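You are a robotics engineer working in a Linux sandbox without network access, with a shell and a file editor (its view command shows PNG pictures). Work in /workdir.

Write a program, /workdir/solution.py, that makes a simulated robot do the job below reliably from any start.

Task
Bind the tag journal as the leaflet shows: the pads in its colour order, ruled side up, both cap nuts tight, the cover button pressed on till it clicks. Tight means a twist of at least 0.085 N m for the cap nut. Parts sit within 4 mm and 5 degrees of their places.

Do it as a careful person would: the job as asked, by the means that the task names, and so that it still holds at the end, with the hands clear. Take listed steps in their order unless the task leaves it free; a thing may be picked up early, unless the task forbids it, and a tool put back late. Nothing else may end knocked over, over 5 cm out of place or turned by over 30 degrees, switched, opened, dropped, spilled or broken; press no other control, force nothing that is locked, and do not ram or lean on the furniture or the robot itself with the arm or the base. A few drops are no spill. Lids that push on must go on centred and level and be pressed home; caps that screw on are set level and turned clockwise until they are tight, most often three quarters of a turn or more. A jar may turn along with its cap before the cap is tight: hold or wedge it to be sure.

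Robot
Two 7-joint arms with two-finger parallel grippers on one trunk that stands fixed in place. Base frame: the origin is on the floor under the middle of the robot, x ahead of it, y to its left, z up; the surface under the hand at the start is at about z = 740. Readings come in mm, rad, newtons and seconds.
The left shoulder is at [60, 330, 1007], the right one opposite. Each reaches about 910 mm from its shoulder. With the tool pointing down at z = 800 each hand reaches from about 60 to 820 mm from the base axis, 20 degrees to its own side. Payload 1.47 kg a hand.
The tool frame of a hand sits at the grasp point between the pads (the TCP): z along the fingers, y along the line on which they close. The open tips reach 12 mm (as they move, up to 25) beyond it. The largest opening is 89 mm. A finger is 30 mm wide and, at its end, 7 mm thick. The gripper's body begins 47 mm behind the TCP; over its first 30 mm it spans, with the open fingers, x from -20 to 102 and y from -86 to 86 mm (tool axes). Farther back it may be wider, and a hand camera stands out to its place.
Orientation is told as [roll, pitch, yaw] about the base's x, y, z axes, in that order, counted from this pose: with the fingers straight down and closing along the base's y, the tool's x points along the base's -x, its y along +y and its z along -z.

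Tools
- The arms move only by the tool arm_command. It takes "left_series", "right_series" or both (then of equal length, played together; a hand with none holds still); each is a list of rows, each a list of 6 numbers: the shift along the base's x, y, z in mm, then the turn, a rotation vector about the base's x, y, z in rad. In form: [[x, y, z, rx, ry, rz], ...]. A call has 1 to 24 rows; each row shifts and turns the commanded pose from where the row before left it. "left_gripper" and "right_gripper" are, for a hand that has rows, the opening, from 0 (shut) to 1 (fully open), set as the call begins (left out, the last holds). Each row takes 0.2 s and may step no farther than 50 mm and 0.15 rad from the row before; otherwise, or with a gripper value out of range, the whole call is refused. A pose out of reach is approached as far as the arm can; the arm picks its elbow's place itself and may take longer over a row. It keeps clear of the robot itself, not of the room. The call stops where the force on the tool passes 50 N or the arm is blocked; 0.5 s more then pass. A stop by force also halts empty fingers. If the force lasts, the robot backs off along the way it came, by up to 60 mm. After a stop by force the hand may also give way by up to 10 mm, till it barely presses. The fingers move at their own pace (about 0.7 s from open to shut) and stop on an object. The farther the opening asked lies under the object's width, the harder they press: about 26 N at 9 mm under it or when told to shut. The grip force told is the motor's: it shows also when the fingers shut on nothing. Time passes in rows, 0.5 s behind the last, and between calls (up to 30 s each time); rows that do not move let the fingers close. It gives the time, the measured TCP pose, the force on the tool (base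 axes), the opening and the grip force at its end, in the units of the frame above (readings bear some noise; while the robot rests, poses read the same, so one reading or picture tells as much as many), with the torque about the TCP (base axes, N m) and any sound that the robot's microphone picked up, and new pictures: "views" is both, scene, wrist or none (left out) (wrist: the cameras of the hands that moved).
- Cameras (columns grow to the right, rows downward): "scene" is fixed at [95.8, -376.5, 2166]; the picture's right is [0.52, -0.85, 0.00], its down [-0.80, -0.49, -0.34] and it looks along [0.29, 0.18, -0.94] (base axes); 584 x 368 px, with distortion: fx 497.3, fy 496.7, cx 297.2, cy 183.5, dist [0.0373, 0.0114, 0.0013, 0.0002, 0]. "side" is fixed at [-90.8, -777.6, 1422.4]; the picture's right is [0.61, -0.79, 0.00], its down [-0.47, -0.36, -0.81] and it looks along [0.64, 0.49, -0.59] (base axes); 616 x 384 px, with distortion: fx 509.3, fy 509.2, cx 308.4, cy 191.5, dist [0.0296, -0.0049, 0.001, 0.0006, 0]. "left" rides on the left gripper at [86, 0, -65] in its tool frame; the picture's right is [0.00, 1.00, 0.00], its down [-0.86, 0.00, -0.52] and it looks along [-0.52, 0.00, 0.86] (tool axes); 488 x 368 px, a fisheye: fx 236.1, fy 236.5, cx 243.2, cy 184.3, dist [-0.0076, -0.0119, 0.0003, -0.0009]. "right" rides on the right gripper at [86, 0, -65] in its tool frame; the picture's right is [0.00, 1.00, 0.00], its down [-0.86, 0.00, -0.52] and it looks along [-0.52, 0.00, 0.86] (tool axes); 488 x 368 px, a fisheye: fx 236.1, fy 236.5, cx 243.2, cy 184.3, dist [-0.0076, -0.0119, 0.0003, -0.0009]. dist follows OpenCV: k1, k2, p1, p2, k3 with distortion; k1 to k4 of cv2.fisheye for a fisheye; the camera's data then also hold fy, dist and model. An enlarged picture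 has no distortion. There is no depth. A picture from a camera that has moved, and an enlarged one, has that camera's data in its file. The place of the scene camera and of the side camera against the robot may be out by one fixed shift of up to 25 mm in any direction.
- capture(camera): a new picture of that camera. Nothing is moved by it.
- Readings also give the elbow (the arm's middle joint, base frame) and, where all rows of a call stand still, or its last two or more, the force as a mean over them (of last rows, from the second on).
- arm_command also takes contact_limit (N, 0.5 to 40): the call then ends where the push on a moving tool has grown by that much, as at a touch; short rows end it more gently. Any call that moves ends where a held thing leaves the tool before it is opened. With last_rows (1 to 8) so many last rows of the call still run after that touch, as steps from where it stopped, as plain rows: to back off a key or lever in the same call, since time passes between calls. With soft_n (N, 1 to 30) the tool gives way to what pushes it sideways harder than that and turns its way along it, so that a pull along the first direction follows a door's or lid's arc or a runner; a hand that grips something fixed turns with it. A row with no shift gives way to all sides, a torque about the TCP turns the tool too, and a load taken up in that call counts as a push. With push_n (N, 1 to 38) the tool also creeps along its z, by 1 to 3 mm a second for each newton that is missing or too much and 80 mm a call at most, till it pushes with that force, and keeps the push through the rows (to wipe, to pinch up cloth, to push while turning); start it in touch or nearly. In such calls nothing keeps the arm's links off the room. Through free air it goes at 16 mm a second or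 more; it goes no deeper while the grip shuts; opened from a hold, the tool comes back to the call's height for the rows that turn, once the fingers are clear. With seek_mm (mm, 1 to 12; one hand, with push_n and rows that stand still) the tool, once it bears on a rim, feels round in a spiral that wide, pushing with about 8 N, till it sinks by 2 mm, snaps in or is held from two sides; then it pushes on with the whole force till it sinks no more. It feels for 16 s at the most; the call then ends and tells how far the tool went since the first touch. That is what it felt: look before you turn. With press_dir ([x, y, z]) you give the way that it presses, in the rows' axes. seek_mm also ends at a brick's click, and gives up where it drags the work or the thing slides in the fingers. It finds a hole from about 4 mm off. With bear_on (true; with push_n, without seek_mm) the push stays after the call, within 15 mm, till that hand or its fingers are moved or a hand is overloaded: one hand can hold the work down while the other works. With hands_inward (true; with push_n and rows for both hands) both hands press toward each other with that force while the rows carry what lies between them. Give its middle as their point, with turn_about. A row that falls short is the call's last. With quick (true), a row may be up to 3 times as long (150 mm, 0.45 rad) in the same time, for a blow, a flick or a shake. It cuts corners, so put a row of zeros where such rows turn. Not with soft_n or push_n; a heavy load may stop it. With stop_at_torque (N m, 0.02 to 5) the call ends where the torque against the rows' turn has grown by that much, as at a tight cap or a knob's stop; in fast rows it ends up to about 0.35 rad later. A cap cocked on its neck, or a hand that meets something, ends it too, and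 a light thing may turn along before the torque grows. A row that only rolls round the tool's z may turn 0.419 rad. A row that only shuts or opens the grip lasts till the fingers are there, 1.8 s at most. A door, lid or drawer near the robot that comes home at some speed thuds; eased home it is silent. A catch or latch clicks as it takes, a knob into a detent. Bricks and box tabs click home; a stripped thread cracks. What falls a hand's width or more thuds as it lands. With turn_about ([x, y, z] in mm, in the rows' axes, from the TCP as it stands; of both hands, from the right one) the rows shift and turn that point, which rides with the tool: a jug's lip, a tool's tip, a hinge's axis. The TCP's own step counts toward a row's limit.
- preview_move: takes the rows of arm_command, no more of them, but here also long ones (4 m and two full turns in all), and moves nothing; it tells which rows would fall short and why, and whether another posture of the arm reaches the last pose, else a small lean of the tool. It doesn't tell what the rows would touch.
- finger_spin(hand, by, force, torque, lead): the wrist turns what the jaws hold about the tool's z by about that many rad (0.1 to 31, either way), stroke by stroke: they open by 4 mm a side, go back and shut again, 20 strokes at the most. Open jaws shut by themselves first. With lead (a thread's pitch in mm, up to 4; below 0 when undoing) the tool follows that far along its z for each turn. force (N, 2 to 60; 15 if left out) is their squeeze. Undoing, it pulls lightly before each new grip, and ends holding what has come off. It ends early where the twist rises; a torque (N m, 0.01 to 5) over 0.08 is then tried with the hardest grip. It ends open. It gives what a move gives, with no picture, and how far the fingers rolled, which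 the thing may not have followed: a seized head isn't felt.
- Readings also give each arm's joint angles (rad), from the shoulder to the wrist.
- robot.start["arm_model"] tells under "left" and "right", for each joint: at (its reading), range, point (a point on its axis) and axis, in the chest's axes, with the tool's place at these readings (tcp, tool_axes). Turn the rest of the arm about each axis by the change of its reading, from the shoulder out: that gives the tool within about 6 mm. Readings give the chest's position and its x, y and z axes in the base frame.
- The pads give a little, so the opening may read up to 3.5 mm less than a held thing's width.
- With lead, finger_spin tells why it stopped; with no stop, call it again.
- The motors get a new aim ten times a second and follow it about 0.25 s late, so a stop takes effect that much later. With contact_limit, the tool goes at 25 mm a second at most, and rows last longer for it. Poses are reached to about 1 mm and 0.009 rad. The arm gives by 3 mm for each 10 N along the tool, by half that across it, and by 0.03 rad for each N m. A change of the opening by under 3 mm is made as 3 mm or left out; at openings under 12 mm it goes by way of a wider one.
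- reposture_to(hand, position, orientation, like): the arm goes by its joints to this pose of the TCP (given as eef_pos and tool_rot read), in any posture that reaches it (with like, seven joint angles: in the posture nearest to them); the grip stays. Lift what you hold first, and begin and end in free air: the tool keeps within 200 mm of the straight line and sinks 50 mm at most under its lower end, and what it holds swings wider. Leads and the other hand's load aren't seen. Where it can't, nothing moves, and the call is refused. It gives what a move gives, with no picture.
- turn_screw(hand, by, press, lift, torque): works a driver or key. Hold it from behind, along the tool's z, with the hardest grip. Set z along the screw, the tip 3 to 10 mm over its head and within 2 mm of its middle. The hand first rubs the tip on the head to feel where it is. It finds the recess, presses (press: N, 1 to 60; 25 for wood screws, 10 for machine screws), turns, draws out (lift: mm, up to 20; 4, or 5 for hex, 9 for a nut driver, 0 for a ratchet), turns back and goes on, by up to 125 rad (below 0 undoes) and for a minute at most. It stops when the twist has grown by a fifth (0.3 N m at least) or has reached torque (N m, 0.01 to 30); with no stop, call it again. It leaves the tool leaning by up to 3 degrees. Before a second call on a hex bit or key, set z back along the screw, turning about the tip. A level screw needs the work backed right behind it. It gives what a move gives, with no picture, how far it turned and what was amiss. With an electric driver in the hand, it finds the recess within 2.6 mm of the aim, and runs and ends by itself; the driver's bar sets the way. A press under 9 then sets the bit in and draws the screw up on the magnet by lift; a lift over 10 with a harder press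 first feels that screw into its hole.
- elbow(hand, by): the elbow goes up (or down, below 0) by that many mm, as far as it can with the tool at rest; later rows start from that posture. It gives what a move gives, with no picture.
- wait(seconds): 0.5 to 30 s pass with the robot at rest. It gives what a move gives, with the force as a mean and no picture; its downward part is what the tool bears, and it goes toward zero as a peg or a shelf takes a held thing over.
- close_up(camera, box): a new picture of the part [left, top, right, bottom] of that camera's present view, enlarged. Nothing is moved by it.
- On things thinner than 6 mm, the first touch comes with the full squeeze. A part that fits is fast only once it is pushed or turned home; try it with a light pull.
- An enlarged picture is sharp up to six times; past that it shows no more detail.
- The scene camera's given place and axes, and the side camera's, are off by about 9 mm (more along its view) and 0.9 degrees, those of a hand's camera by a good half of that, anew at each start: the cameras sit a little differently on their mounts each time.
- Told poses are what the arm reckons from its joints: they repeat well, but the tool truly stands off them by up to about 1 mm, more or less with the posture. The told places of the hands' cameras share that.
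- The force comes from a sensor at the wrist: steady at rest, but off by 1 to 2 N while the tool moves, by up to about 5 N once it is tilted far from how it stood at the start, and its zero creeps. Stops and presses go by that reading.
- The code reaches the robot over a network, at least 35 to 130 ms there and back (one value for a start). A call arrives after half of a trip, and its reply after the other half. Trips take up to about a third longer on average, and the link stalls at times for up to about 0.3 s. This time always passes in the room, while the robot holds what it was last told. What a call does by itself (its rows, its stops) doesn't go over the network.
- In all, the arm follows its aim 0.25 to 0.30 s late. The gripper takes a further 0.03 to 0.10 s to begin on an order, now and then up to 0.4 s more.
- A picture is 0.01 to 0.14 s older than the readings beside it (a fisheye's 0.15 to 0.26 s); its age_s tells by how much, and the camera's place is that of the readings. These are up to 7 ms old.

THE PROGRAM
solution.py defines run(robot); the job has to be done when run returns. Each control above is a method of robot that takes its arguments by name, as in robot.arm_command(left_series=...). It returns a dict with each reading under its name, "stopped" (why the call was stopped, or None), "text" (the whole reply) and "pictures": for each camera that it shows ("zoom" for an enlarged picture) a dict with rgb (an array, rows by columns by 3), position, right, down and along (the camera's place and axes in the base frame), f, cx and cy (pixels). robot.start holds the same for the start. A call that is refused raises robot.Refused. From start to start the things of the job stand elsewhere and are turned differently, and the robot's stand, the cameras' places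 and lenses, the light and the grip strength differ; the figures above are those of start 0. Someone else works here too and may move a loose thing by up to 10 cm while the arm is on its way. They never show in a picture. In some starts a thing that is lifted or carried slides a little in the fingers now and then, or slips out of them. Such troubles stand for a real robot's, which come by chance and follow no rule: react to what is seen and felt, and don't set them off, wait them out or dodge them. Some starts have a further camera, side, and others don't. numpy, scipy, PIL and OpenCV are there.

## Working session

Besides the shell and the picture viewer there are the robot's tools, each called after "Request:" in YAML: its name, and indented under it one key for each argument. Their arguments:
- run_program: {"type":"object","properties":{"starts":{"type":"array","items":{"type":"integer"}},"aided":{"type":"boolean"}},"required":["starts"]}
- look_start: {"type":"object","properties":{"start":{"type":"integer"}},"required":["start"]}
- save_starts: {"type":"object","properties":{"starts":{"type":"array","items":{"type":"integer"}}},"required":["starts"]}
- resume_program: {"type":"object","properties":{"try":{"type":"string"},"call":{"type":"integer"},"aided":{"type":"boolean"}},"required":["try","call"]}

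Start 0 reads:
time_s: 0.0
left_eef_pos: [424.1, 185.6, 1032.1]
left_tool_rot: [0.0, 0.002, 0.0]
left_wrist_force: [0.0, 0.0, 0.0]
left_wrist_torque: [0.0, 0.0, 0.0]
left_width: 88.8
left_grip_force: 0.0
left_joint angles: [0.679, -0.304, -0.264, 2.152, -0.082, 1.286, -2.691]
left_elbow: [38.1, 364.9, 1302.0]
right_eef_pos: [443.8, -131.4, 1049.0]
right_tool_rot: [0.002, 0.0, 0.0]
right_wrist_force: [0.0, 0.0, 0.0]
right_wrist_torque: [0.0, 0.0, 0.0]
right_width: 88.8
right_grip_force: 0.0
right_joint angles: [0.97, -0.18, -0.45, 1.977, -0.08, 1.326, -2.597]
right_elbow: [75.0, -348.0, 1304.0]
chest position: [-0.1, 0.1, 1007.1]
chest axes: [[1.0, 0.0, 0.0], [0.0, 1.0, 0.0], [0.0, 0.0, 1.0]]
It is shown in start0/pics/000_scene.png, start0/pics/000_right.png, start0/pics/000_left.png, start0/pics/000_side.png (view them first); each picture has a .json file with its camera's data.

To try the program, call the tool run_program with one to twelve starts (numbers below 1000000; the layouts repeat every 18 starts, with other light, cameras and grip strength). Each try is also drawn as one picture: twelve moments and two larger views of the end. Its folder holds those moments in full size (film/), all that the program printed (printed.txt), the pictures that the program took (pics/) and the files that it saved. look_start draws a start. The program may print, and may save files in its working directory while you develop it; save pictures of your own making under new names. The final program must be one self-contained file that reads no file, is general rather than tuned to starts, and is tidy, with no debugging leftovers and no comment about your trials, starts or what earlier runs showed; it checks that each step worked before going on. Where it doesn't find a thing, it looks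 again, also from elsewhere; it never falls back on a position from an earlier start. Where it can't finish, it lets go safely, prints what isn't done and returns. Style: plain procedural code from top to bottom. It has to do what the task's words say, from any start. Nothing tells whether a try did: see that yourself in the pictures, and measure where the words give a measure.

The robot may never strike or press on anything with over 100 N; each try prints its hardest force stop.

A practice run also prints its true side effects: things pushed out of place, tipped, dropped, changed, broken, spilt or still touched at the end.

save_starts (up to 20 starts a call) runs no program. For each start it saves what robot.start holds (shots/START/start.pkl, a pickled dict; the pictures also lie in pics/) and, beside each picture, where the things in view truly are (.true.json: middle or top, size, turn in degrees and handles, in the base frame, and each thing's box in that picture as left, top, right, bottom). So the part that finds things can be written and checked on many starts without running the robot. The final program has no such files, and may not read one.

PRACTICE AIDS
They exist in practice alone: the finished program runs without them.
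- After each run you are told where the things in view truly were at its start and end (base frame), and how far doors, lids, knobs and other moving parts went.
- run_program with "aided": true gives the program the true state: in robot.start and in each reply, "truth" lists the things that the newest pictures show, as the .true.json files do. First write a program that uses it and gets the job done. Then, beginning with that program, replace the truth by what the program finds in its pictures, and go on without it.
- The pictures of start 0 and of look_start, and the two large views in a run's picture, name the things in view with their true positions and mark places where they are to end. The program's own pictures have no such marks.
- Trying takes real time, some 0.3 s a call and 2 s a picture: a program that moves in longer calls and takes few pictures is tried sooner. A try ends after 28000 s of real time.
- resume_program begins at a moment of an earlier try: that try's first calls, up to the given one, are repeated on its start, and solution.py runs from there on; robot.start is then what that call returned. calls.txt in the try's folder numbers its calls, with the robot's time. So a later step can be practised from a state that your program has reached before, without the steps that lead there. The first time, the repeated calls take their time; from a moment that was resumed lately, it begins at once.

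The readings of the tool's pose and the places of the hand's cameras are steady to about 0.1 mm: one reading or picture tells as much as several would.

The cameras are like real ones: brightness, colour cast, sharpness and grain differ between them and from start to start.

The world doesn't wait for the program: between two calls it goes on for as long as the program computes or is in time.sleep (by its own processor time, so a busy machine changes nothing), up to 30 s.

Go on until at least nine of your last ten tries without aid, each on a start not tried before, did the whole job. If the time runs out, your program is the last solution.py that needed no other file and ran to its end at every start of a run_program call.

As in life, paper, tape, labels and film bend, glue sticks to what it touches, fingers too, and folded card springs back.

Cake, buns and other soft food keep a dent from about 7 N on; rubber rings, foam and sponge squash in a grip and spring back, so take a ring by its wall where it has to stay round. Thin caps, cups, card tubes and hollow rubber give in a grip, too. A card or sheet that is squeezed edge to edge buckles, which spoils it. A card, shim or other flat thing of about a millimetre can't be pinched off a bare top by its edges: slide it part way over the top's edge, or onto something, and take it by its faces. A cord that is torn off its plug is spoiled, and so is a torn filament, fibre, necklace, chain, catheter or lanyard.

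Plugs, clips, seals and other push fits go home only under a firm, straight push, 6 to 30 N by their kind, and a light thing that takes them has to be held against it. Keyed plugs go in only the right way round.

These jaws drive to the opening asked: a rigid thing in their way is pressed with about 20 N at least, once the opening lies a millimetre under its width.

```bash
cd /workdir; ls -laR . | head -50; for f in start0/pics/*.json; do echo $f; cat $f; echo; done; nproc; python3 -V
```

```text
.:
total 16
drwxr-xr-x  4 agent agent 4096 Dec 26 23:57 .
drwxr-xr-x 22 root  root  4096 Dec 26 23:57 ..
drwxr-xr-x  2 agent agent 4096 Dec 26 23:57 pics
drwxr-xr-x  3 agent agent 4096 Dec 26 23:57 start0

./pics:
total 8
drwxr-xr-x 2 agent agent 4096 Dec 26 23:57 .
drwxr-xr-x 4 agent agent 4096 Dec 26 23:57 ..

./start0:
total 12
drwxr-xr-x 3 agent agent 4096 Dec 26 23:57 .
drwxr-xr-x 4 agent agent 4096 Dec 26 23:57 ..
drwxr-xr-x 2 agent agent 4096 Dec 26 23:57 pics

./start0/pics:
total 1176
drwxr-xr-x 2 agent agent   4096 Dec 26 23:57 .
drwxr-xr-x 3 agent agent   4096 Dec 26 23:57 ..
-rw-r--r-- 1 agent agent    271 Jan  1  1970 000_left.json
-rw-r--r-- 1 agent agent 266560 Jan  1  1970 000_left.png
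-rw-r--r-- 1 agent agent    270 Jan  1  1970 000_right.json
-rw-r--r-- 1 agent agent 257405 Jan  1  1970 000_right.png
-rw-r--r-- 1 agent agent    270 Jan  1  1970 000_scene.json
-rw-r--r-- 1 agent agent 316426 Jan  1  1970 000_scene.png
-rw-r--r-- 1 agent agent    272 Jan  1  1970 000_side.json
-rw-r--r-- 1 agent agent 330267 Jan  1  1970 000_side.png
start0/pics/000_left.json
{"position": [338.5, 185.9, 1097.4], "right": [0.0007, 1.0, 0.0001], "down": [0.8571, -0.0007, 0.5151], "along": [0.5151, -0.0003, -0.8571], "f": 236.1, "cx": 243.2, "cy": 184.3, "fy": 236.5, "dist": [-0.0076, -0.0119, 0.0003, -0.0009], "model": "fisheye", "age_s": 0.23}
start0/pics/000_right.json
{"position": [357.6, -131.2, 1112.8], "right": [0.0005, 1.0, 0.0005], "down": [0.8559, -0.0007, 0.517], "along": [0.517, 0.0002, -0.8559], "f": 236.1, "cx": 243.2, "cy": 184.3, "fy": 236.5, "dist": [-0.0076, -0.0119, 0.0003, -0.0009], "model": "fisheye", "age_s": 0.238}
start0/pics/000_scene.json
{"position": [95.8, -376.5, 2166.0], "right": [0.5232, -0.8522, 0.0], "down": [-0.802, -0.4923, -0.3383], "along": [0.2883, 0.177, -0.941], "f": 497.3, "cx": 297.2, "cy": 183.5, "fy": 496.7, "dist": [0.0373, 0.0114, 0.0013, 0.0002, 0], "model": "radial", "age_s": 0.073}
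start0/pics/000_side.json
{"position": [-90.8, -777.6, 1422.4], "right": [0.607, -0.7947, 0.0], "down": [-0.4682, -0.3576, -0.808], "along": [0.6422, 0.4904, -0.5892], "f": 509.3, "cx": 308.4, "cy": 191.5, "fy": 509.2, "dist": [0.0296, -0.0049, 0.001, 0.0006, 0], "model": "radial", "age_s": 0.055}
2
Python 3.13.15
```

View /workdir/start0/pics/000_scene.png

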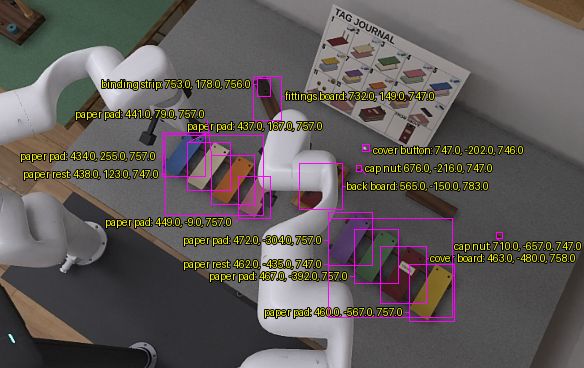

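View /workdir/start0/pics/000_right.png

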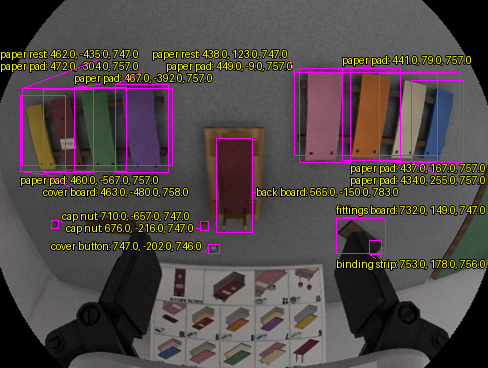

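View /workdir/start0/pics/000_left.png

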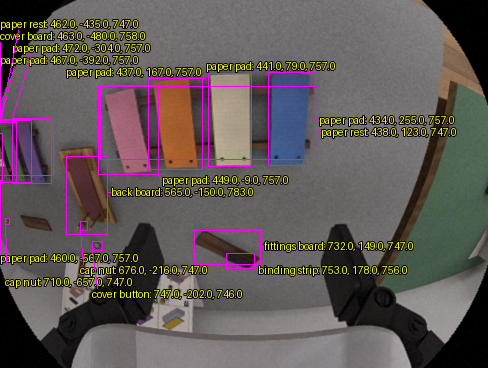

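View /workdir/start0/pics/000_side.png

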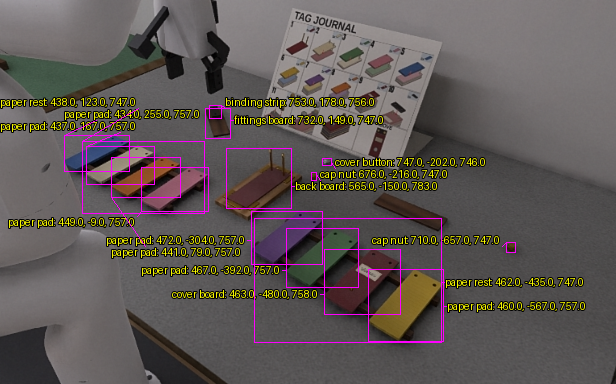

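Request:
save_starts:
  starts: [0,1,2,3,4,5,6,7,8,9,10,11,12,13,14,15,16,17]

```text
shots/0: start.pkl, pics/000_scene.true.json, pics/000_right.true.json, pics/000_left.true.json, pics/000_side.true.json
shots/1: start.pkl, pics/000_scene.true.json, pics/000_right.true.json, pics/000_left.true.json, pics/000_side.true.json
shots/2: start.pkl, pics/000_scene.true.json, pics/000_right.true.json, pics/000_left.true.json, pics/000_side.true.json
shots/3: start.pkl, pics/000_scene.true.json, pics/000_right.true.json, pics/000_left.true.json, pics/000_side.true.json
shots/4: start.pkl, pics/000_scene.true.json, pics/000_right.true.json, pics/000_left.true.json, pics/000_side.true.json
shots/5: start.pkl, pics/000_scene.true.json, pics/000_right.true.json, pics/000_left.true.json, pics/000_side.true.json
shots/6: start.pkl, pics/000_scene.true.json, pics/000_right.true.json, pics/000_left.true.json, pics/000_side.true.json
shots/7: start.pkl, pics/000_scene.true.json, pics/000_right.true.json, pics/000_left.true.json, pics/000_side.true.json
shots/8: start.pkl, pics/000_scene.true.json, pics/000_right.true.json, pics/000_left.true.json, pics/000_side.true.json
shots/9: start.pkl, pics/000_scene.true.json, pics/000_right.true.json, pics/000_left.true.json, pics/000_side.true.json
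shots/10: start.pkl, pics/000_scene.true.json, pics/000_right.true.json, pics/000_left.true.json, pics/000_side.true.json
shots/11: start.pkl, pics/000_scene.true.json, pics/000_right.true.json, pics/000_left.true.json, pics/000_side.true.json
shots/12: start.pkl, pics/000_scene.true.json, pics/000_right.true.json, pics/000_left.true.json, pics/000_side.true.json
shots/13: start.pkl, pics/000_scene.true.json, pics/000_right.true.json, pics/000_left.true.json, pics/000_side.true.json
shots/14: start.pkl, pics/000_scene.true.json, pics/000_right.true.json, pics/000_left.true.json, pics/000_side.true.json
shots/15: start.pkl, pics/000_scene.true.json, pics/000_right.true.json, pics/000_left.true.json, pics/000_side.true.json
shots/16: start.pkl, pics/000_scene.true.json, pics/000_right.true.json, pics/000_left.true.json, pics/000_side.true.json
shots/17: start.pkl, pics/000_scene.true.json, pics/000_right.true.json, pics/000_left.true.json, pics/000_side.true.json
```

```bash
cd /workdir; cat > solution.py <<'EOF'
def run(robot):
    s = robot.start
    for k, v in s.items():
        if k != "pictures":
            print(k, v)
    r = robot.close_up(camera="scene", box=[295, 0, 475, 145])
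    print(r["text"])
    r = robot.close_up(camera="side", box=[260, 0, 450, 175])
    r = robot.close_up(camera="side", box=[205, 135, 345, 230])
    r = robot.close_up(camera="right", box=[140, 255, 340, 368])
    r = robot.close_up(camera="right", box=[170, 115, 300, 260])
    r = robot.close_up(camera="left", box=[180, 215, 280, 285])
    r = robot.close_up(camera="left", box=[95, 65, 325, 185])
    print({k: v for k, v in r["pictures"]["zoom"].items() if k != "rgb"}, r["pictures"]["zoom"]["rgb"].shape)
EOF
```

```text
(no output)
```

Request:
run_program:
  starts: [0]
  aided: true

```text
start 0: the program ran to its end; ended at 1 s after 7 calls; force stops 0; side effects: none; picture: runs/002_start0/film.png
truly, at the start (base frame, mm): paper pad middle [437.0, 167.0, 757.0], turned -89.0 degrees; paper pad middle [467.0, -392.0, 757.0], turned -92.0 degrees; paper pad middle [449.0, -9.0, 757.0], turned -86.0 degrees; paper pad middle [434.0, 255.0, 757.0], turned -89.0 degrees; paper pad middle [460.0, -567.0, 757.0], turned -92.0 degrees; paper pad middle [472.0, -304.0, 757.0], turned -91.0 degrees; paper pad middle [441.0, 79.0, 757.0], turned -89.0 degrees; cover board middle [463.0, -480.0, 758.0], turned -92.0 degrees; binding strip middle [753.0, 178.0, 756.0], turned -126.0 degrees; cap nut middle [676.0, -216.0, 747.0], turned -22.0 degrees; cap nut middle [710.0, -657.0, 747.0], turned 145.0 degrees; cover button middle [747.0, -202.0, 746.0], turned -111.0 degrees; paper rest middle [438.0, 123.0, 747.0], turned -88.0 degrees; back board middle [565.0, -150.0, 783.0], turned -90.0 degrees; fittings board middle [732.0, 149.0, 747.0], turned -126.0 degrees; paper rest middle [462.0, -435.0, 747.0], turned -92.0 degrees
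truly, at the end (base frame, mm): paper pad middle [437.0, 167.0, 757.0], turned -89.0 degrees; paper pad middle [467.0, -392.0, 757.0], turned -92.0 degrees; paper pad middle [449.0, -9.0, 757.0], turned -86.0 degrees; paper pad middle [434.0, 255.0, 757.0], turned -89.0 degrees; paper pad middle [460.0, -567.0, 757.0], turned -92.0 degrees; paper pad middle [472.0, -304.0, 757.0], turned -91.0 degrees; paper pad middle [441.0, 79.0, 757.0], turned -89.0 degrees; cover board middle [463.0, -480.0, 758.0], turned -92.0 degrees; binding strip middle [753.0, 178.0, 756.0], turned -126.0 degrees; cap nut middle [676.0, -216.0, 747.0], turned -22.0 degrees; cap nut middle [710.0, -657.0, 747.0], turned 145.0 degrees; cover button middle [747.0, -202.0, 746.0], turned -111.0 degrees; paper rest middle [438.0, 123.0, 747.0], turned -88.0 degrees; back board middle [565.0, -150.0, 783.0], turned -90.0 degrees; fittings board middle [732.0, 149.0, 747.0], turned -126.0 degrees; paper rest middle [462.0, -435.0, 747.0], turned -92.0 degrees
12.0], 'yaw': -111.0, 'tilt': 0, 'foot_top_z': [740.0, 752.0]}, {'name': 'paper rest', 'centre': [438.0, 123.0, 747.0], 'size': [340.0, 102.0, 14.0], 'yaw': -88.0, 'tilt': 0, 'foot_top_z': [740.0, 754.0]}, {'name': 'back board', 'centre': [565.0, -150.0, 783.0], 'size': [58.0, 150.0, 63.0], 'yaw': -90.0, 'tilt': 0, 'foot_top_z': [752.0, 815.0]}, {'name': 'fittings board', 'centre': [732.0, 149.0, 747.0], 'size': [150.0, 44.0, 14.0], 'yaw': -126.0, 'tilt': 0, 'foot_top_z': [740.0, 754.0]}, {'name': 'paper rest', 'centre': [462.0, -435.0, 747.0], 'size': [340.0, 102.0, 14.0], 'yaw': -92.0, 'tilt': 0, 'foot_top_z': [740.0, 754.0]}]
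arm_model {'left': {'at': [0.67963, -0.30404, -0.26389, 2.15217, -0.08116, 1.28648, -2.69147], 'range': [[-3.05433, 3.05433], [-2.02458, 2.05949], [-3.05433, 3.05433], [-0.05236, 3.15905], [-3.05433, 3.05433], [-1.65806, 3.10669], [-3.05433, 3.05433]], 'point': [[60.0, 330.0, 0.0], [60.0, 330.0, 0.0], [-8.2, 385.1, 279.6], [38.0, 365.4, 294.7], [356.2, 218.5, 272.1], [356.2, 218.5, 272.1], [424.4, 185.5, 174.9]], 'axis': [[0.0, 0.0, -1.0], [0.6285, 0.7778, 0.0], [0.2329, -0.1882, -0.9541], [0.4133, 0.9073, -0.0781], [-0.8636, 0.4177, 0.2825], [0.4353, 0.9003, -0.0003], [0.002, -0.0006, 1.0]], 'slides': [False, False, False, False, False, False, False], 'tcp': [424.1, 185.6, 25.1], 'tool_axes': [[-1.0, 0.0003, 0.002], [0.0003, 1.0, 0.0006], [-0.002, 0.0006, -1.0]]}, 'right': {'at': [0.97023, -0.17994, -0.45029, 1.97781, -0.07976, 1.32628, -2.59618], 'range': [[-3.05433, 3.05433], [-2.02458, 2.05949], [-3.05433, 3.05433], [-0.05236, 3.15905], [-3.05433, 3.05433], [-1.65806, 3.10669], [-3.05433, 3.05433]], 'point': [[60.0, -330.0, 0.0], [60.0, -330.0, 0.0], [30.4, -373.3, 288.3], [75.5, -347.8, 296.7], [378.8, -170.9, 289.0], [378.8, -170.9, 289.0], [443.7, -131.4, 192.0]], 'axis': [[0.0, 0.0, 1.0], [-0.825, 0.5651, 0.0], [-0.1012, -0.1477, 0.9838], [-0.5008, 0.8621, 0.0779], [0.8295, 0.5037, -0.2415], [-0.5189, 0.8548, 0.0007], [0.0002, 0.0009, -1.0]], 'slides': [False, False, False, False, False, False, False], 'tcp': [443.8, -131.3, 42.2], 'tool_axes': [[-1.0, -0.0002, -0.0002], [-0.0002, 1.0, 0.0009], [0.0002, 0.0009, -1.0]]}}
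2.57 times; it has an f, cx and cy of its own
{'position': array([ 338.5,  185.9, 1097.4]), 'right': array([6.e-04, 1.e+00, 1.e-04]), 'down': array([ 8.571e-01, -6.000e-04,  5.152e-01]), 'along': array([ 5.152e-01, -3.000e-04, -8.571e-01]), 'f': 398.5, 'cx': 328.6, 'cy': 375.3, 'age_s': 0.237} (488, 488, 3)
```

```bash
cd /workdir; ls -R runs | head -60; cat runs/002_start0/printed.txt | cut -c1-5000; cat runs/002_start0/calls.txt
```

```text
runs:
002_start0

runs/002_start0:
calls.txt
film
film.png
pics
printed.txt
solution.py

runs/002_start0/film:
00_0s.png
01_0s.png
02_0s.png
03_0s.png
04_0s.png
05_0s.png
06_1s.png
07_1s.png
08_1s.png
09_1s.png
10_1s.png
11_1s.png

runs/002_start0/pics:
000_left.json
000_left.png
000_right.json
000_right.png
000_scene.json
000_scene.png
000_side.json
000_side.png
001_zoom.json
001_zoom.png
002_zoom.json
002_zoom.png
003_zoom.json
003_zoom.png
004_zoom.json
004_zoom.png
005_zoom.json
005_zoom.png
006_zoom.json
006_zoom.png
007_zoom.json
007_zoom.png
stopped None
text time_s: 0.0
left_eef_pos: [424.1, 185.6, 1032.1]
left_tool_rot: [0.0, 0.002, 0.0]
left_wrist_force: [0.0, 0.0, 0.0]
left_wrist_torque: [0.0, 0.0, 0.0]
left_width: 88.8
left_grip_force: 0.0
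left_joint angles: [0.679, -0.304, -0.264, 2.152, -0.082, 1.286, -2.691]
left_elbow: [38.1, 364.9, 1302.0]
right_eef_pos: [443.8, -131.4, 1049.0]
right_tool_rot: [0.002, 0.0, 0.0]
right_wrist_force: [0.0, 0.0, 0.0]
right_wrist_torque: [0.0, 0.0, 0.0]
right_width: 88.8
right_grip_force: 0.0
right_joint angles: [0.97, -0.18, -0.45, 1.977, -0.08, 1.326, -2.597]
right_elbow: [75.0, -348.0, 1304.0]
chest position: [-0.1, 0.1, 1007.1]
chest axes: [[1.0, 0.0, 0.0], [0.0, 1.0, 0.0], [0.0, 0.0, 1.0]]
time_s 0.0
left_eef_pos [424.1, 185.6, 1032.1]
left_tool_rot [0.0, 0.002, 0.0]
left_wrist_force [0.0, 0.0, 0.0]
left_wrist_torque [0.0, 0.0, 0.0]
left_width 88.8
left_grip_force 0.0
left_joint angles [0.679, -0.304, -0.264, 2.152, -0.082, 1.286, -2.691]
left_elbow [38.1, 364.9, 1302.0]
right_eef_pos [443.8, -131.4, 1049.0]
right_tool_rot [0.002, 0.0, 0.0]
right_wrist_force [0.0, 0.0, 0.0]
right_wrist_torque [0.0, 0.0, 0.0]
right_width 88.8
right_grip_force 0.0
right_joint angles [0.97, -0.18, -0.45, 1.977, -0.08, 1.326, -2.597]
right_elbow [75.0, -348.0, 1304.0]
chest position [-0.1, 0.1, 1007.1]
chest axes [[1.0, 0.0, 0.0], [0.0, 1.0, 0.0], [0.0, 0.0, 1.0]]
truth [{'name': 'paper pad', 'centre': [437.0, 167.0, 757.0], 'size': [56.0, 147.0, 6.0], 'yaw': -89.0, 'tilt': 0, 'foot_top_z': [754.0, 760.0]}, {'name': 'paper pad', 'centre': [467.0, -392.0, 757.0], 'size': [56.0, 147.0, 6.0], 'yaw': -92.0, 'tilt': 0, 'foot_top_z': [754.0, 760.0]}, {'name': 'paper pad', 'centre': [449.0, -9.0, 757.0], 'size': [56.0, 147.0, 6.0], 'yaw': -86.0, 'tilt': 0, 'foot_top_z': [754.0, 760.0]}, {'name': 'paper pad', 'centre': [434.0, 255.0, 757.0], 'size': [56.0, 147.0, 6.0], 'yaw': -89.0, 'tilt': 0, 'foot_top_z': [754.0, 760.0]}, {'name': 'paper pad', 'centre': [460.0, -567.0, 757.0], 'size': [56.0, 147.0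, 6.0], 'yaw': -92.0, 'tilt': 0, 'foot_top_z': [754.0, 760.0]}, {'name': 'paper pad', 'centre': [472.0, -304.0, 757.0], 'size': [56.0, 147.0, 6.0], 'yaw': -91.0, 'tilt': 0, 'foot_top_z': [754.0, 760.0]}, {'name': 'paper pad', 'centre': [441.0, 79.0, 757.0], 'size': [56.0, 147.0, 6.0], 'yaw': -89.0, 'tilt': 0, 'foot_top_z': [754.0, 760.0]}, {'name': 'cover board', 'centre': [463.0, -480.0, 758.0], 'size': [58.0, 150.0, 8.0], 'yaw': -92.0, 'tilt': 0, 'foot_top_z': [754.0, 762.0]}, {'name': 'binding strip', 'centre': [753.0, 178.0, 756.0], 'size': [58.0, 24.0, 5.0], 'yaw': -126.0, 'tilt': 0, 'foot_top_z': [754.0, 759.0]}, {'name': 'cap nut', 'centre': [676.0, -216.0, 747.0], 'size': [14.0, 14.0, 14.0], 'yaw': -22.0, 'tilt': 0, 'foot_top_z': [740.0, 754.0]}, {'name': 'cap nut', 'centre': [710.0, -657.0, 747.0], 'size': [14.0, 14.0, 14.0], 'yaw': 145.0, 'tilt': 0, 'foot_top_z': [740.0, 754.0]}, {'name': 'cover button', 'centre': [747.0, -202.0, 746.0], 'size': [22.0, 22.0, 12.0], 'yaw': -111.0, 'tilt': 0, 'foot_top_z': [740.0, 752.0]}, {'name': 'paper rest', 'centre': [438.0, 123.0, 747.0], 'size': [340.0, 102.0, 14.0], 'yaw': -88.0, 'tilt': 0, 'foot_top_z': [740.0, 754.0]}, {'name': 'back board', 'centre': [565.0, -150.0, 783.0], 'size': [58.0, 150.0, 63.0], 'yaw': -90.0, 'tilt': 0, 'foot_top_z': [752.0, 815.0]}, {'name': 'fittings board', 'centre': [732.0, 149.0, 747.0], 'size': [150.0, 44.0, 14.0], 'yaw': -126.0, 'tilt': 0, 'foot_top_z': [740.0, 754.0]}, {'name': 'paper rest', 'centre': [462.0, -435.0, 747.0], 'size': [340.0, 102.0, 14.0], 'yaw': -92.0, 'tilt': 0, 'foot_top_z': [740.0, 754.0]}]
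arm_model {'left': {'at': [0.67963, -0.30404, -0.26389, 2.15217, -0.08116, 1.28648, -2.69147], 'range': [[-3.05433, 3.05433], [-2.02458, 2.05949], [-3.05433, 3.05433], [-0.05236, 3.15905], [-3.05433, 3.05433], [-1.65806, 3.10669], [-3.05433, 3.05433]], 'point': [[60.0, 330.0, 0.0], [60.0, 330.0, 0.0], [-8.2, 385.1, 279.6], [38.0, 365.4, 294.7], [356.2, 218.5, 272.1], [356.2, 218.5, 272.1], [424.4, 185.5, 174.9]], 'axis': [[0.0, 0.0, -1.0], [0.6285, 0.7778, 0.0], [0.2329, -0.1882, -0.9541], [0.4133, 0.9073, -0.0781], [-0.8636, 0.4177, 0.2825], [0.4353, 0.9003, -0.0003], [0.002, -0.0006, 1.0]], 'slides': [False, False, False, False, False, False, False], 'tcp': [424.1, 185.6, 25.1], 'tool_axes': [[-1.0, 0.0003, 0.002], [0.0003, 1.0, 0.0006], [-0.002, 0.0006, -1.0]]}, 'right': {'at': [0.97023, -0.17994, -0.45029, 1.97781, -0.07976, 1.32628, -2.59618], 'range': [[-3.05433, 3.05433], [-2.02458, 2.05949], [-3.05433, 3.05433], [-0.05236, 3.15905], [-3.05433, 3.05433], [-1.65806, 3.10669], [-3.05433, 3.05433]], 'point': [[60.0, -330.0, 0.0], [60.0, -330.0, 0.0], [30.4, -373.3, 288.3], [75.5, -347.8, 296.7], [378.8, -170.9, 289.0], [378.8, -170.9, 289.0], [443.7, -131.4, 192.0]], 'axis': [[0.0, 0.0, 1.0], [-0.825, 0.5651, 0.0], [-0.1012, -0.1477, 0.9838], [-0.5008, 0.8621, 0.0779], [0.8295, 0.5037, -0.2415], [-0.5189, 0.8548, 0.0007], [0.0002, 0.0009, -1.0]], 'slides': [False, False, False, False, False, False, False], 'tcp': [443.8, -131.3, 42.2], 'tool_axes': [[-1.0, -0.0002, -0.0002], [-0.0002, 1.0, 0.0009], [0.0002, 0.0009, -1.0]]}}
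2.57 times; it has an f, cx and cy of its own
{'position': array([ 338.5,  185.9, 1097.4]), 'right': array([6.e-04, 1.e+00, 1.e-04]), 'down': array([ 8.571e-01, -6.000e-04,  5.152e-01]), 'along': array([ 5.152e-01, -3.000e-04, -8.571e-01]), 'f': 398.5, 'cx': 328.6, 'cy': 375.3, 'age_s': 0.237} (488, 488, 3)
1 0.1 s close_up
2 0.2 s close_up
3 0.4 s close_up
4 0.5 s close_up
5 0.6 s close_up
6 0.8 s close_up
7 0.9 s close_up
```

View /workdir/runs/002_start0/pics/001_zoom.png

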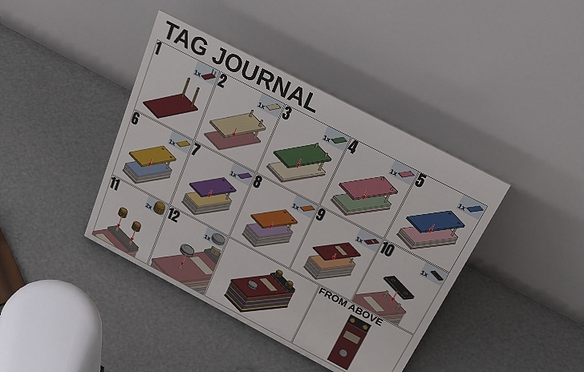

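View /workdir/runs/002_start0/pics/002_zoom.png

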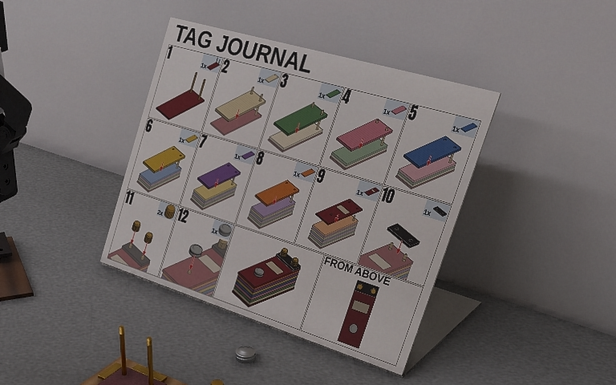

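View /workdir/runs/002_start0/pics/003_zoom.png

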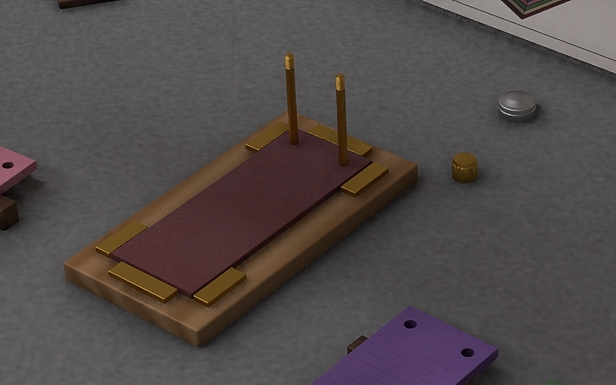

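View /workdir/runs/002_start0/pics/004_zoom.png

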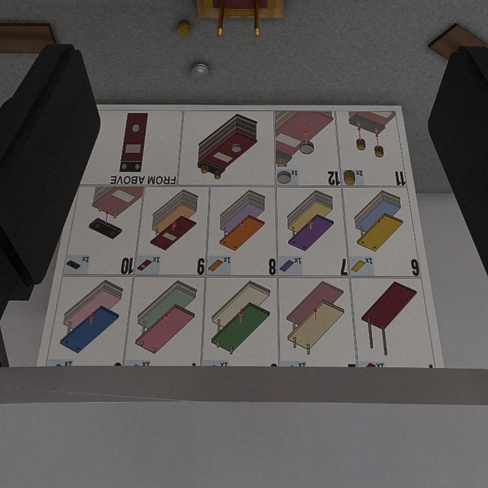

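View /workdir/runs/002_start0/pics/005_zoom.png

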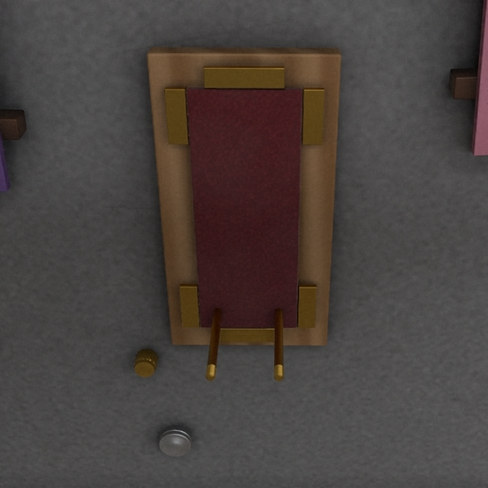

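View /workdir/runs/002_start0/pics/007_zoom.png

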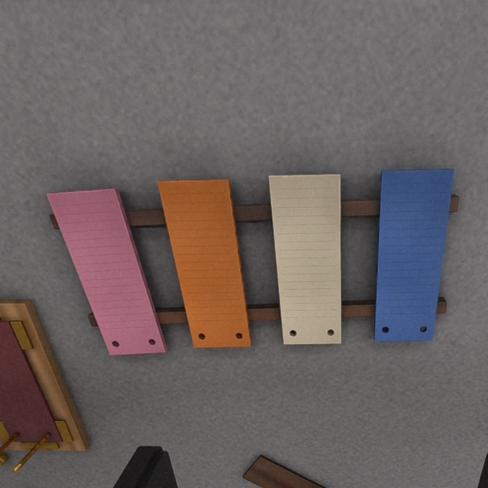

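```bash
cd /workdir; ls shots/1 shots/1/pics; python3 - <<'EOF'
import pickle, json, numpy as np, os
from PIL import Image, ImageDraw
for s in range(18):
    d = pickle.load(open(f'shots/{s}/start.pkl','rb'))
    print('---', s, list(d['pictures'].keys()), d['left_eef_pos'], d['right_eef_pos'], d['left_tool_rot'], d['right_tool_rot'], d['chest position'], np.round(d['pictures']['scene']['position']), d['pictures']['scene']['rgb'].shape)
    t = json.load(open(f'shots/{s}/pics/000_scene.true.json'))
    if s == 0: print(t)
    things = t if isinstance(t, list) else t['things']
    print('; '.join(f"{x['name']} {[int(c) for c in x['centre']]} {int(x['yaw'])}" + (f" TILT{x['tilt']}" if x['tilt'] else '') for x in things))
EOF
```

```text
shots/1:
pics
start.pkl

shots/1/pics:
000_left.json
000_left.png
000_left.true.json
000_right.json
000_right.png
000_right.true.json
000_scene.json
000_scene.png
000_scene.true.json
000_side.json
000_side.png
000_side.true.json
--- 0 ['scene', 'right', 'left', 'side'] [424.1, 185.6, 1032.1] [443.8, -131.4, 1049.0] [0.0, 0.002, 0.0] [0.002, 0.0, 0.0] [-0.1, 0.1, 1007.1] [  96. -376. 2166.] (368, 584, 3)
{'time_s': 0.0, 'things': [{'name': 'paper pad', 'centre': [437.0, 167.0, 757.0], 'size': [56.0, 147.0, 6.0], 'yaw': -89.0, 'tilt': 0, 'foot_top_z': [754.0, 760.0], 'box': [187, 142, 230, 190]}, {'name': 'paper pad', 'centre': [467.0, -392.0, 757.0], 'size': [56.0, 147.0, 6.0], 'yaw': -92.0, 'tilt': 0, 'foot_top_z': [754.0, 760.0], 'box': [354, 229, 398, 283]}, {'name': 'paper pad', 'centre': [449.0, -9.0, 757.0], 'size': [56.0, 147.0, 6.0], 'yaw': -86.0, 'tilt': 0, 'foot_top_z': [754.0, 760.0], 'box': [238, 176, 270, 218]}, {'name': 'paper pad', 'centre': [434.0, 255.0, 757.0], 'size': [56.0, 147.0, 6.0], 'yaw': -89.0, 'tilt': 0, 'foot_top_z':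 [754.0, 760.0], 'box': [162, 132, 205, 176]}, {'name': 'paper pad', 'centre': [460.0, -567.0, 757.0], 'size': [56.0, 147.0, 6.0], 'yaw': -92.0, 'tilt': 0, 'foot_top_z': [754.0, 760.0], 'box': [409, 264, 454, 321]}, {'name': 'paper pad', 'centre': [472.0, -304.0, 757.0], 'size': [56.0, 147.0, 6.0], 'yaw': -91.0, 'tilt': 0, 'foot_top_z': [754.0, 760.0], 'box': [328, 212, 372, 265]}, {'name': 'paper pad', 'centre': [441.0, 79.0, 757.0], 'size': [56.0, 147.0, 6.0], 'yaw': -89.0, 'tilt': 0, 'foot_top_z': [754.0, 760.0], 'box': [211, 155, 254, 204]}, {'name': 'cover board', 'centre': [463.0, -480.0, 758.0], 'size': [58.0, 150.0, 8.0], 'yaw': -92.0, 'tilt': 0, 'foot_top_z': [754.0, 762.0], 'box': [380, 246, 426, 303]}, {'name': 'binding strip', 'centre': [753.0, 178.0, 756.0], 'size': [58.0, 24.0, 5.0], 'yaw': -126.0, 'tilt': 0, 'foot_top_z': [754.0, 759.0], 'box': [257, 78, 270, 96]}, {'name': 'cap nut', 'centre': [676.0, -216.0, 747.0], 'size': [14.0, 14.0, 14.0], 'yaw': -22.0, 'tilt': 0, 'foot_top_z': [740.0, 754.0], 'box': [356, 165, 361, 171]}, {'name': 'cap nut', 'centre': [710.0, -657.0, 747.0], 'size': [14.0, 14.0, 14.0], 'yaw': 145.0, 'tilt': 0, 'foot_top_z': [740.0, 754.0], 'box': [496, 232, 502, 238]}, {'name': 'cover button', 'centre': [747.0, -202.0, 746.0], 'size': [22.0, 22.0, 12.0], 'yaw': -111.0, 'tilt': 0, 'foot_top_z': [740.0, 752.0], 'box': [362, 144, 369, 151]}, {'name': 'paper rest', 'centre': [438.0, 123.0, 747.0], 'size': [340.0, 102.0, 14.0], 'yaw': -88.0, 'tilt': 0, 'foot_top_z': [740.0, 754.0], 'box': [165, 135, 263, 215]}, {'name': 'back board', 'centre': [565.0, -150.0, 783.0], 'size': [58.0, 150.0, 63.0], 'yaw': -90.0, 'tilt': 0, 'foot_top_z': [752.0, 815.0], 'box': [299, 163, 342, 209]}, {'name': 'fittings board', 'centre': [732.0, 149.0, 747.0],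 'size': [150.0, 44.0, 14.0], 'yaw': -126.0, 'tilt': 0, 'foot_top_z': [740.0, 754.0], 'box': [253, 76, 281, 120]}, {'name': 'paper rest', 'centre': [462.0, -435.0, 747.0], 'size': [340.0, 102.0, 14.0], 'yaw': -92.0, 'tilt': 0, 'foot_top_z': [740.0, 754.0], 'box': [328, 218, 452, 317]}]}
paper pad [437, 167, 757] -89; paper pad [467, -392, 757] -92; paper pad [449, -9, 757] -86; paper pad [434, 255, 757] -89; paper pad [460, -567, 757] -92; paper pad [472, -304, 757] -91; paper pad [441, 79, 757] -89; cover board [463, -480, 758] -92; binding strip [753, 178, 756] -126; cap nut [676, -216, 747] -22; cap nut [710, -657, 747] 145; cover button [747, -202, 746] -111; paper rest [438, 123, 747] -88; back board [565, -150, 783] -90; fittings board [732, 149, 747] -126; paper rest [462, -435, 747] -92
--- 1 ['scene', 'right', 'left', 'side'] [447.8, 281.6, 1019.4] [442.0, -137.1, 1046.4] [-0.004, 0.0, 0.003] [0.002, 0.0, 0.0] [0.1, -0.1, 1007.2] [ 328.  -39. 1826.] (368, 584, 3)
paper pad [486, 195, 757] -74; paper pad [577, -328, 757] -87; paper pad [543, 29, 757] -71; paper pad [460, 279, 757] -74; paper pad [585, -503, 757] -87; paper pad [575, -240, 757] -86; paper pad [513, 111, 757] -74; cover board [580, -416, 758] -87; binding strip [715, 280, 756] -86; cap nut [677, -13, 747] 15; cap nut [388, -411, 747] 78; cover button [682, -187, 746] 13; paper rest [498, 153, 747] -73; back board [565, -100, 783] -90; fittings board [717, 245, 747] -86; paper rest [575, -372, 747] -87
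--- 2 ['scene', 'right', 'left', 'side'] [444.3, 129.8, 1018.6] [488.2, -341.7, 1040.1] [0.0, 0.002, 0.001] [0.0, 0.0, 0.0] [0.0, -0.1, 1006.8] [ 332. -343. 1792.] (368, 584, 3)
paper pad [521, 2, 757] -83; paper pad [516, -517, 757] -75; paper pad [551, -172, 757] -80; paper pad [508, 89, 757] -83; paper pad [563, -687, 757] -75; paper pad [495, -432, 757] -73; paper pad [534, -85, 757] -83; cover board [539, -602, 758] -75; binding strip [667, 38, 756] -75; cap nut [759, -255, 747] -98; cap nut [807, -626, 747] -116; cover button [713, -418, 746] 145; back board [615, -300, 783] -90; paper rest [526, -42, 747] -81; paper rest [525, -560, 747] -75; fittings board [676, 4, 747] -75
--- 3 ['scene', 'right', 'left', 'side'] [366.9, 136.1, 1089.2] [425.9, -180.7, 1021.3] [0.0, 0.0, 0.0] [0.0, -0.002, 0.002] [-0.1, -0.2, 1006.8] [ 159. -371. 2133.] (368, 584, 3)
paper pad [457, 99, 757] -73; paper pad [504, -418, 757] -83; paper pad [516, -67, 757] -71; paper pad [430, 182, 757] -73; paper pad [524, -593, 757] -83; paper pad [496, -330, 757] -82; paper pad [485, 15, 757] -73; cover board [513, -505, 758] -83; binding strip [665, 31, 756] -80; cap nut [717, -122, 747] 1; cap nut [701, -306, 747] 178; cover button [729, -261, 746] 125; back board [565, -200, 783] -90; paper rest [470, 56, 747] -72; paper rest [505, -462, 747] -83; fittings board [672, -4, 747] -80
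--- 4 ['scene', 'right', 'left', 'side'] [428.7, 174.5, 1053.5] [433.3, -163.2, 1005.4] [0.0, 0.0, 0.0] [0.0, 0.0, 0.0] [0.0, 0.0, 1006.9] [ 327. -226. 1813.] (368, 584, 3)
paper pad [434, 86, 757] -91; paper pad [531, -419, 757] -89; paper pad [438, -90, 757] -89; paper pad [434, 174, 757] -91; paper pad [533, -595, 757] -89; paper pad [532, -331, 757] -88; paper pad [434, -2, 757] -91; cover board [531, -507, 758] -89; binding strip [598, 190, 756] -75; cap nut [726, -51, 747] -33; cap nut [681, -376, 747] 147; cover button [768, -533, 746] -59; back board [565, -200, 783] -90; paper rest [432, 42, 747] -90; fittings board [608, 156, 747] -75; paper rest [528, -463, 747] -89
--- 5 ['scene', 'right', 'left', 'side'] [426.8, 178.4, 1004.9] [427.7, -176.6, 1046.4] [0.0, -0.002, -0.002] [0.002, -0.005, 0.004] [-0.0, -0.0, 1006.9] [ 341. -107. 1838.] (368, 584, 3)
paper pad [470, 62, 757] -74; paper pad [612, -496, 757] -102; paper pad [525, -106, 757] -72; paper pad [445, 146, 757] -74; paper pad [574, -668, 757] -102; paper pad [633, -411, 757] -101; paper pad [496, -23, 757] -74; cover board [593, -582, 758] -102; binding strip [699, 100, 756] -68; cap nut [803, -51, 747] -53; cap nut [765, -445, 747] -149; cover button [760, -272, 746] 49; paper rest [481, 19, 747] -73; back board [615, -250, 783] -90; fittings board [712, 68, 747] -68
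--- 6 ['scene', 'right', 'left', 'side'] [402.5, 228.4, 1054.5] [449.2, -110.2, 990.3] [0.0, -0.002, 0.0] [0.0, 0.0, 0.002] [0.0, -0.1, 1007.0] [ 534.  -74. 2186.] (368, 584, 3)
paper pad [518, 132, 757] -66; paper pad [510, -423, 757] -82; paper pad [596, -26, 757] -64; paper pad [481, 212, 757] -66; paper pad [534, -597, 757] -82; paper pad [500, -336, 757] -81; paper pad [555, 52, 757] -66; cover board [521, -510, 758] -82; binding strip [734, 80, 756] -64; cap nut [733, -263, 747] 43; cover button [792, -244, 746] -138; back board [615, -200, 783] -90; paper rest [535, 92, 747] -65; fittings board [749, 48, 747] -64; paper rest [512, -467, 747] -82
--- 7 ['scene', 'right', 'left', 'side'] [357.0, 161.1, 1088.0] [403.7, -227.1, 1092.6] [0.0, 0.0, 0.0] [0.002, 0.0, 0.0] [0.1, -0.0, 1007.1] [ 334. -193. 1835.] (368, 584, 3)
paper pad [493, 117, 757] -101; paper pad [492, -409, 757] -112; paper pad [467, -58, 757] -98; paper pad [507, 203, 757] -101; paper pad [425, -572, 757] -112; paper pad [528, -329, 757] -111; paper pad [478, 30, 757] -101; cover board [458, -491, 758] -112; binding strip [635, 40, 756] -61; cap nut [687, -197, 747] -116; cap nut [702, -99, 747] -156; cover button [668, -622, 750] -80 TILT26; paper rest [484, 74, 747] -100; back board [565, -200, 783] -90; paper rest [472, -449, 747] -112
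--- 8 ['scene', 'right', 'left', 'side'] [359.9, 290.8, 1090.1] [388.7, -45.1, 1085.2] [0.0, 0.0, 0.0] [0.0, 0.001, 0.0] [0.0, -0.0, 1006.9] [ 361.    3. 1817.] (368, 584, 3)
paper pad [539, 222, 757] -86; paper pad [427, -313, 757] -84; paper pad [559, 47, 757] -84; paper pad [531, 310, 757] -86; paper pad [446, -488, 757] -84; paper pad [419, -226, 757] -83; paper pad [547, 134, 757] -86; cover board [436, -401, 758] -84; binding strip [737, 181, 756] -97; cap nut [841, 245, 747] 147; cap nut [649, -233, 747] 18; cover button [610, -195, 746] 167; back board [565, -100, 783] -90; paper rest [541, 178, 747] -85
--- 9 ['scene', 'right', 'left', 'side'] [432.8, 163.3, 1018.7] [406.9, -221.4, 1085.5] [0.0, 0.0, 0.0] [0.0, 0.0, 0.0] [-0.2, 0.1, 1007.1] [ 160. -358. 2114.] (368, 584, 3)
paper pad [491, 92, 757] -77; paper pad [573, -402, 757] -101; paper pad [540, -77, 757] -74; paper pad [469, 177, 757] -77; paper pad [539, -575, 757] -101; paper pad [592, -316, 757] -100; paper pad [514, 7, 757] -77; cover board [556, -488, 758] -101; binding strip [762, 108, 756] -63; cap nut [698, -198, 747] -135; cap nut [742, -156, 747] 163; cover button [726, -365, 746] 39; paper rest [501, 49, 747] -75; back board [565, -200, 783] -90; paper rest [561, -444, 747] -101; fittings board [778, 77, 747] -63
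--- 10 ['scene', 'right', 'left', 'side'] [388.0, 251.3, 1076.0] [487.2, -82.6, 1040.1] [0.0, -0.002, 0.002] [0.0, 0.002, 0.0] [-0.0, -0.1, 1007.0] [ 172. -166. 2110.] (368, 584, 3)
paper pad [541, 174, 757] -87; paper pad [463, -358, 757] -95; paper pad [558, -1, 757] -85; paper pad [534, 262, 757] -87; paper pad [449, -534, 757] -95; paper pad [472, -271, 757] -93; paper pad [548, 87, 757] -87; cover board [455, -446, 758] -95; binding strip [669, 184, 756] -95; cap nut [794, 95, 747] -79; cap nut [681, -290, 747] -100; cover button [802, -484, 746] -20; back board [565, -150, 783] -90; paper rest [543, 130, 747] -86; fittings board [666, 149, 747] -95; paper rest [456, -402, 747] -95
--- 11 ['scene', 'right', 'left', 'side'] [574.3, 314.8, 992.4] [435.8, -155.9, 1018.2] [-0.004, 0.0, 0.002] [0.0, 0.0, 0.0] [0.0, -0.1, 1007.2] [ 588. -100. 1878.] (368, 584, 3)
paper pad [508, 129, 757] -82; paper pad [583, -418, 757] -97; paper pad [541, -43, 757] -79; paper pad [493, 216, 757] -82; paper pad [562, -593, 757] -97; paper pad [595, -331, 757] -96; paper pad [522, 43, 757] -82; cover board [572, -506, 758] -97; binding strip [777, 126, 756] -118; cap nut [648, -112, 747] -140; cap nut [515, -714, 747] 20; cover button [707, -287, 746] -30; back board [565, -200, 783] -90; paper rest [514, 86, 747] -80; fittings board [761, 95, 747] -118; paper rest [574, -461, 747] -97
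--- 12 ['scene', 'right', 'left', 'side'] [414.7, 205.6, 1048.1] [433.3, -163.3, 999.6] [0.0, 0.0, 0.002] [0.0, -0.003, 0.003] [-0.1, 0.2, 1006.9] [ 289. -187. 1794.] (368, 584, 3)
paper pad [496, 114, 757] -102; paper pad [478, -438, 757] -75; paper pad [467, -60, 757] -100; paper pad [512, 200, 757] -102; paper pad [525, -608, 757] -75; paper pad [457, -353, 757] -74; paper pad [479, 27, 757] -102; cover board [501, -523, 758] -75; binding strip [641, 20, 756] -81; cap nut [615, -42, 747] 95 TILT90; cap nut [750, -361, 747] -62; cover button [686, -288, 746] -71; back board [565, -200, 783] -90; paper rest [486, 71, 747] -101; fittings board [647, -15, 747] -81; paper rest [487, -481, 747] -75
--- 13 ['scene', 'right', 'left', 'side'] [416.7, 200.8, 1050.9] [438.2, -149.0, 1048.4] [-0.002, 0.0, 0.0] [0.0, 0.0, 0.0] [-0.1, -0.1, 1006.8] [ 434. -151. 1826.] (368, 584, 3)
paper pad [565, 147, 757] -78; paper pad [613, -383, 757] -73; paper pad [609, -24, 757] -76; paper pad [545, 232, 757] -78; paper pad [665, -552, 757] -73; paper pad [589, -299, 757] -72; paper pad [585, 61, 757] -78; cover board [639, -468, 758] -73; binding strip [779, 232, 756] -97; cap nut [777, -62, 747] -32; cap nut [782, -328, 747] 155; cover button [823, -337, 746] 164; paper rest [574, 104, 747] -77; back board [665, -150, 783] -90; paper rest [623, -427, 747] -73
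--- 14 ['scene', 'right', 'left', 'side'] [429.5, 172.1, 1001.1] [438.2, -147.7, 1034.7] [0.0, 0.0, 0.0] [0.002, 0.002, 0.0] [0.1, -0.1, 1007.1] [ 448. -358. 1808.] (368, 584, 3)
paper pad [618, 144, 757] -91; paper pad [647, -423, 757] -80; paper pad [621, -32, 757] -89; paper pad [619, 232, 757] -91; paper pad [676, -596, 757] -80; paper pad [634, -335, 757] -79; paper pad [618, 56, 757] -91; cover board [661, -509, 758] -80; binding strip [862, 112, 756] -90; cap nut [706, -123, 747] 155; cap nut [534, -225, 747] 41; cover button [764, -297, 746] 168; paper rest [617, 100, 747] -90; back board [665, -200, 783] -90
--- 15 ['scene', 'right', 'left', 'side'] [390.7, 248.2, 1095.7] [452.7, -95.5, 1027.9] [0.002, 0.0, 0.0] [0.0, 0.0, 0.0] [0.1, 0.1, 1006.9] [ 150. -206. 2138.] (368, 584, 3)
paper pad [488, 114, 757] -110; paper pad [497, -419, 757] -110; paper pad [434, -54, 757] -108; paper pad [517, 197, 757] -110; paper pad [438, -585, 757] -110; paper pad [528, -337, 757] -108; paper pad [460, 31, 757] -110; cover board [467, -502, 758] -110; binding strip [663, 128, 756] -98; cap nut [728, 202, 747] 46; cap nut [712, -471, 753] -63; cover button [706, -279, 746] 63; back board [565, -200, 783] -90; paper rest [473, 73, 747] -109; fittings board [658, 93, 747] -98; leaflet [858, -86, 873] -85
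--- 16 ['scene', 'right', 'left', 'side'] [397.7, 235.8, 1081.4] [378.3, -100.9, 1073.6] [0.0, 0.0, 0.0] [0.0, 0.0, 0.0] [-0.0, -0.1, 1007.0] [ 362. -129. 1851.] (368, 584, 3)
paper pad [427, 165, 757] -73; paper pad [515, -373, 757] -100; paper pad [486, -1, 757] -71; paper pad [400, 248, 757] -73; paper pad [485, -547, 757] -100; paper pad [532, -287, 757] -99; paper pad [455, 81, 757] -73; cover board [499, -460, 758] -100; binding strip [663, 189, 756] -93; cap nut [604, -52, 747] 0; cap nut [676, -307, 747] 123; cover button [829, -435, 746] 21; paper rest [440, 122, 747] -72; back board [565, -150, 783] -90; fittings board [661, 154, 747] -93
--- 17 ['scene', 'right', 'left', 'side'] [422.9, 188.5, 1039.1] [423.5, -187.3, 1044.5] [0.001, 0.0, 0.0] [0.0, -0.002, 0.0] [0.0, -0.2, 1007.1] [ 600. -249. 1808.] (368, 584, 3)
paper pad [487, 139, 757] -86; paper pad [418, -401, 757] -74; paper pad [506, -36, 757] -84; paper pad [479, 227, 757] -86; paper pad [467, -570, 757] -74; paper pad [395, -316, 757] -72; paper pad [495, 51, 757] -86; cover board [442, -485, 758] -74; binding strip [677, 67, 756] -97; cap nut [711, -139, 747] -99; cap nut [674, -267, 747] 55; cover button [583, -451, 746] 153; paper rest [489, 95, 747] -85; back board [565, -200, 783] -90; paper rest [427, -444, 747] -74; fittings board [673, 32, 747] -97
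```

```bash
cd /workdir; mkdir -p tmp; python3 - <<'EOF'
import pickle, json, numpy as np, os
from PIL import Image, ImageDraw
for g in range(3):
    im = Image.new('RGB', (584*3, 368*2))
    for i in range(6):
        s = g*6+i
        d = pickle.load(open(f'shots/{s}/start.pkl','rb'))
        a = Image.fromarray(d['pictures']['scene']['rgb'])
        ImageDraw.Draw(a).text((5,5), str(s), fill=(255,255,0))
        im.paste(a, (584*(i%3), 368*(i//3)))
    im.save(f'tmp/scenes{g}.png')
EOF
```

```text
(no output)
```

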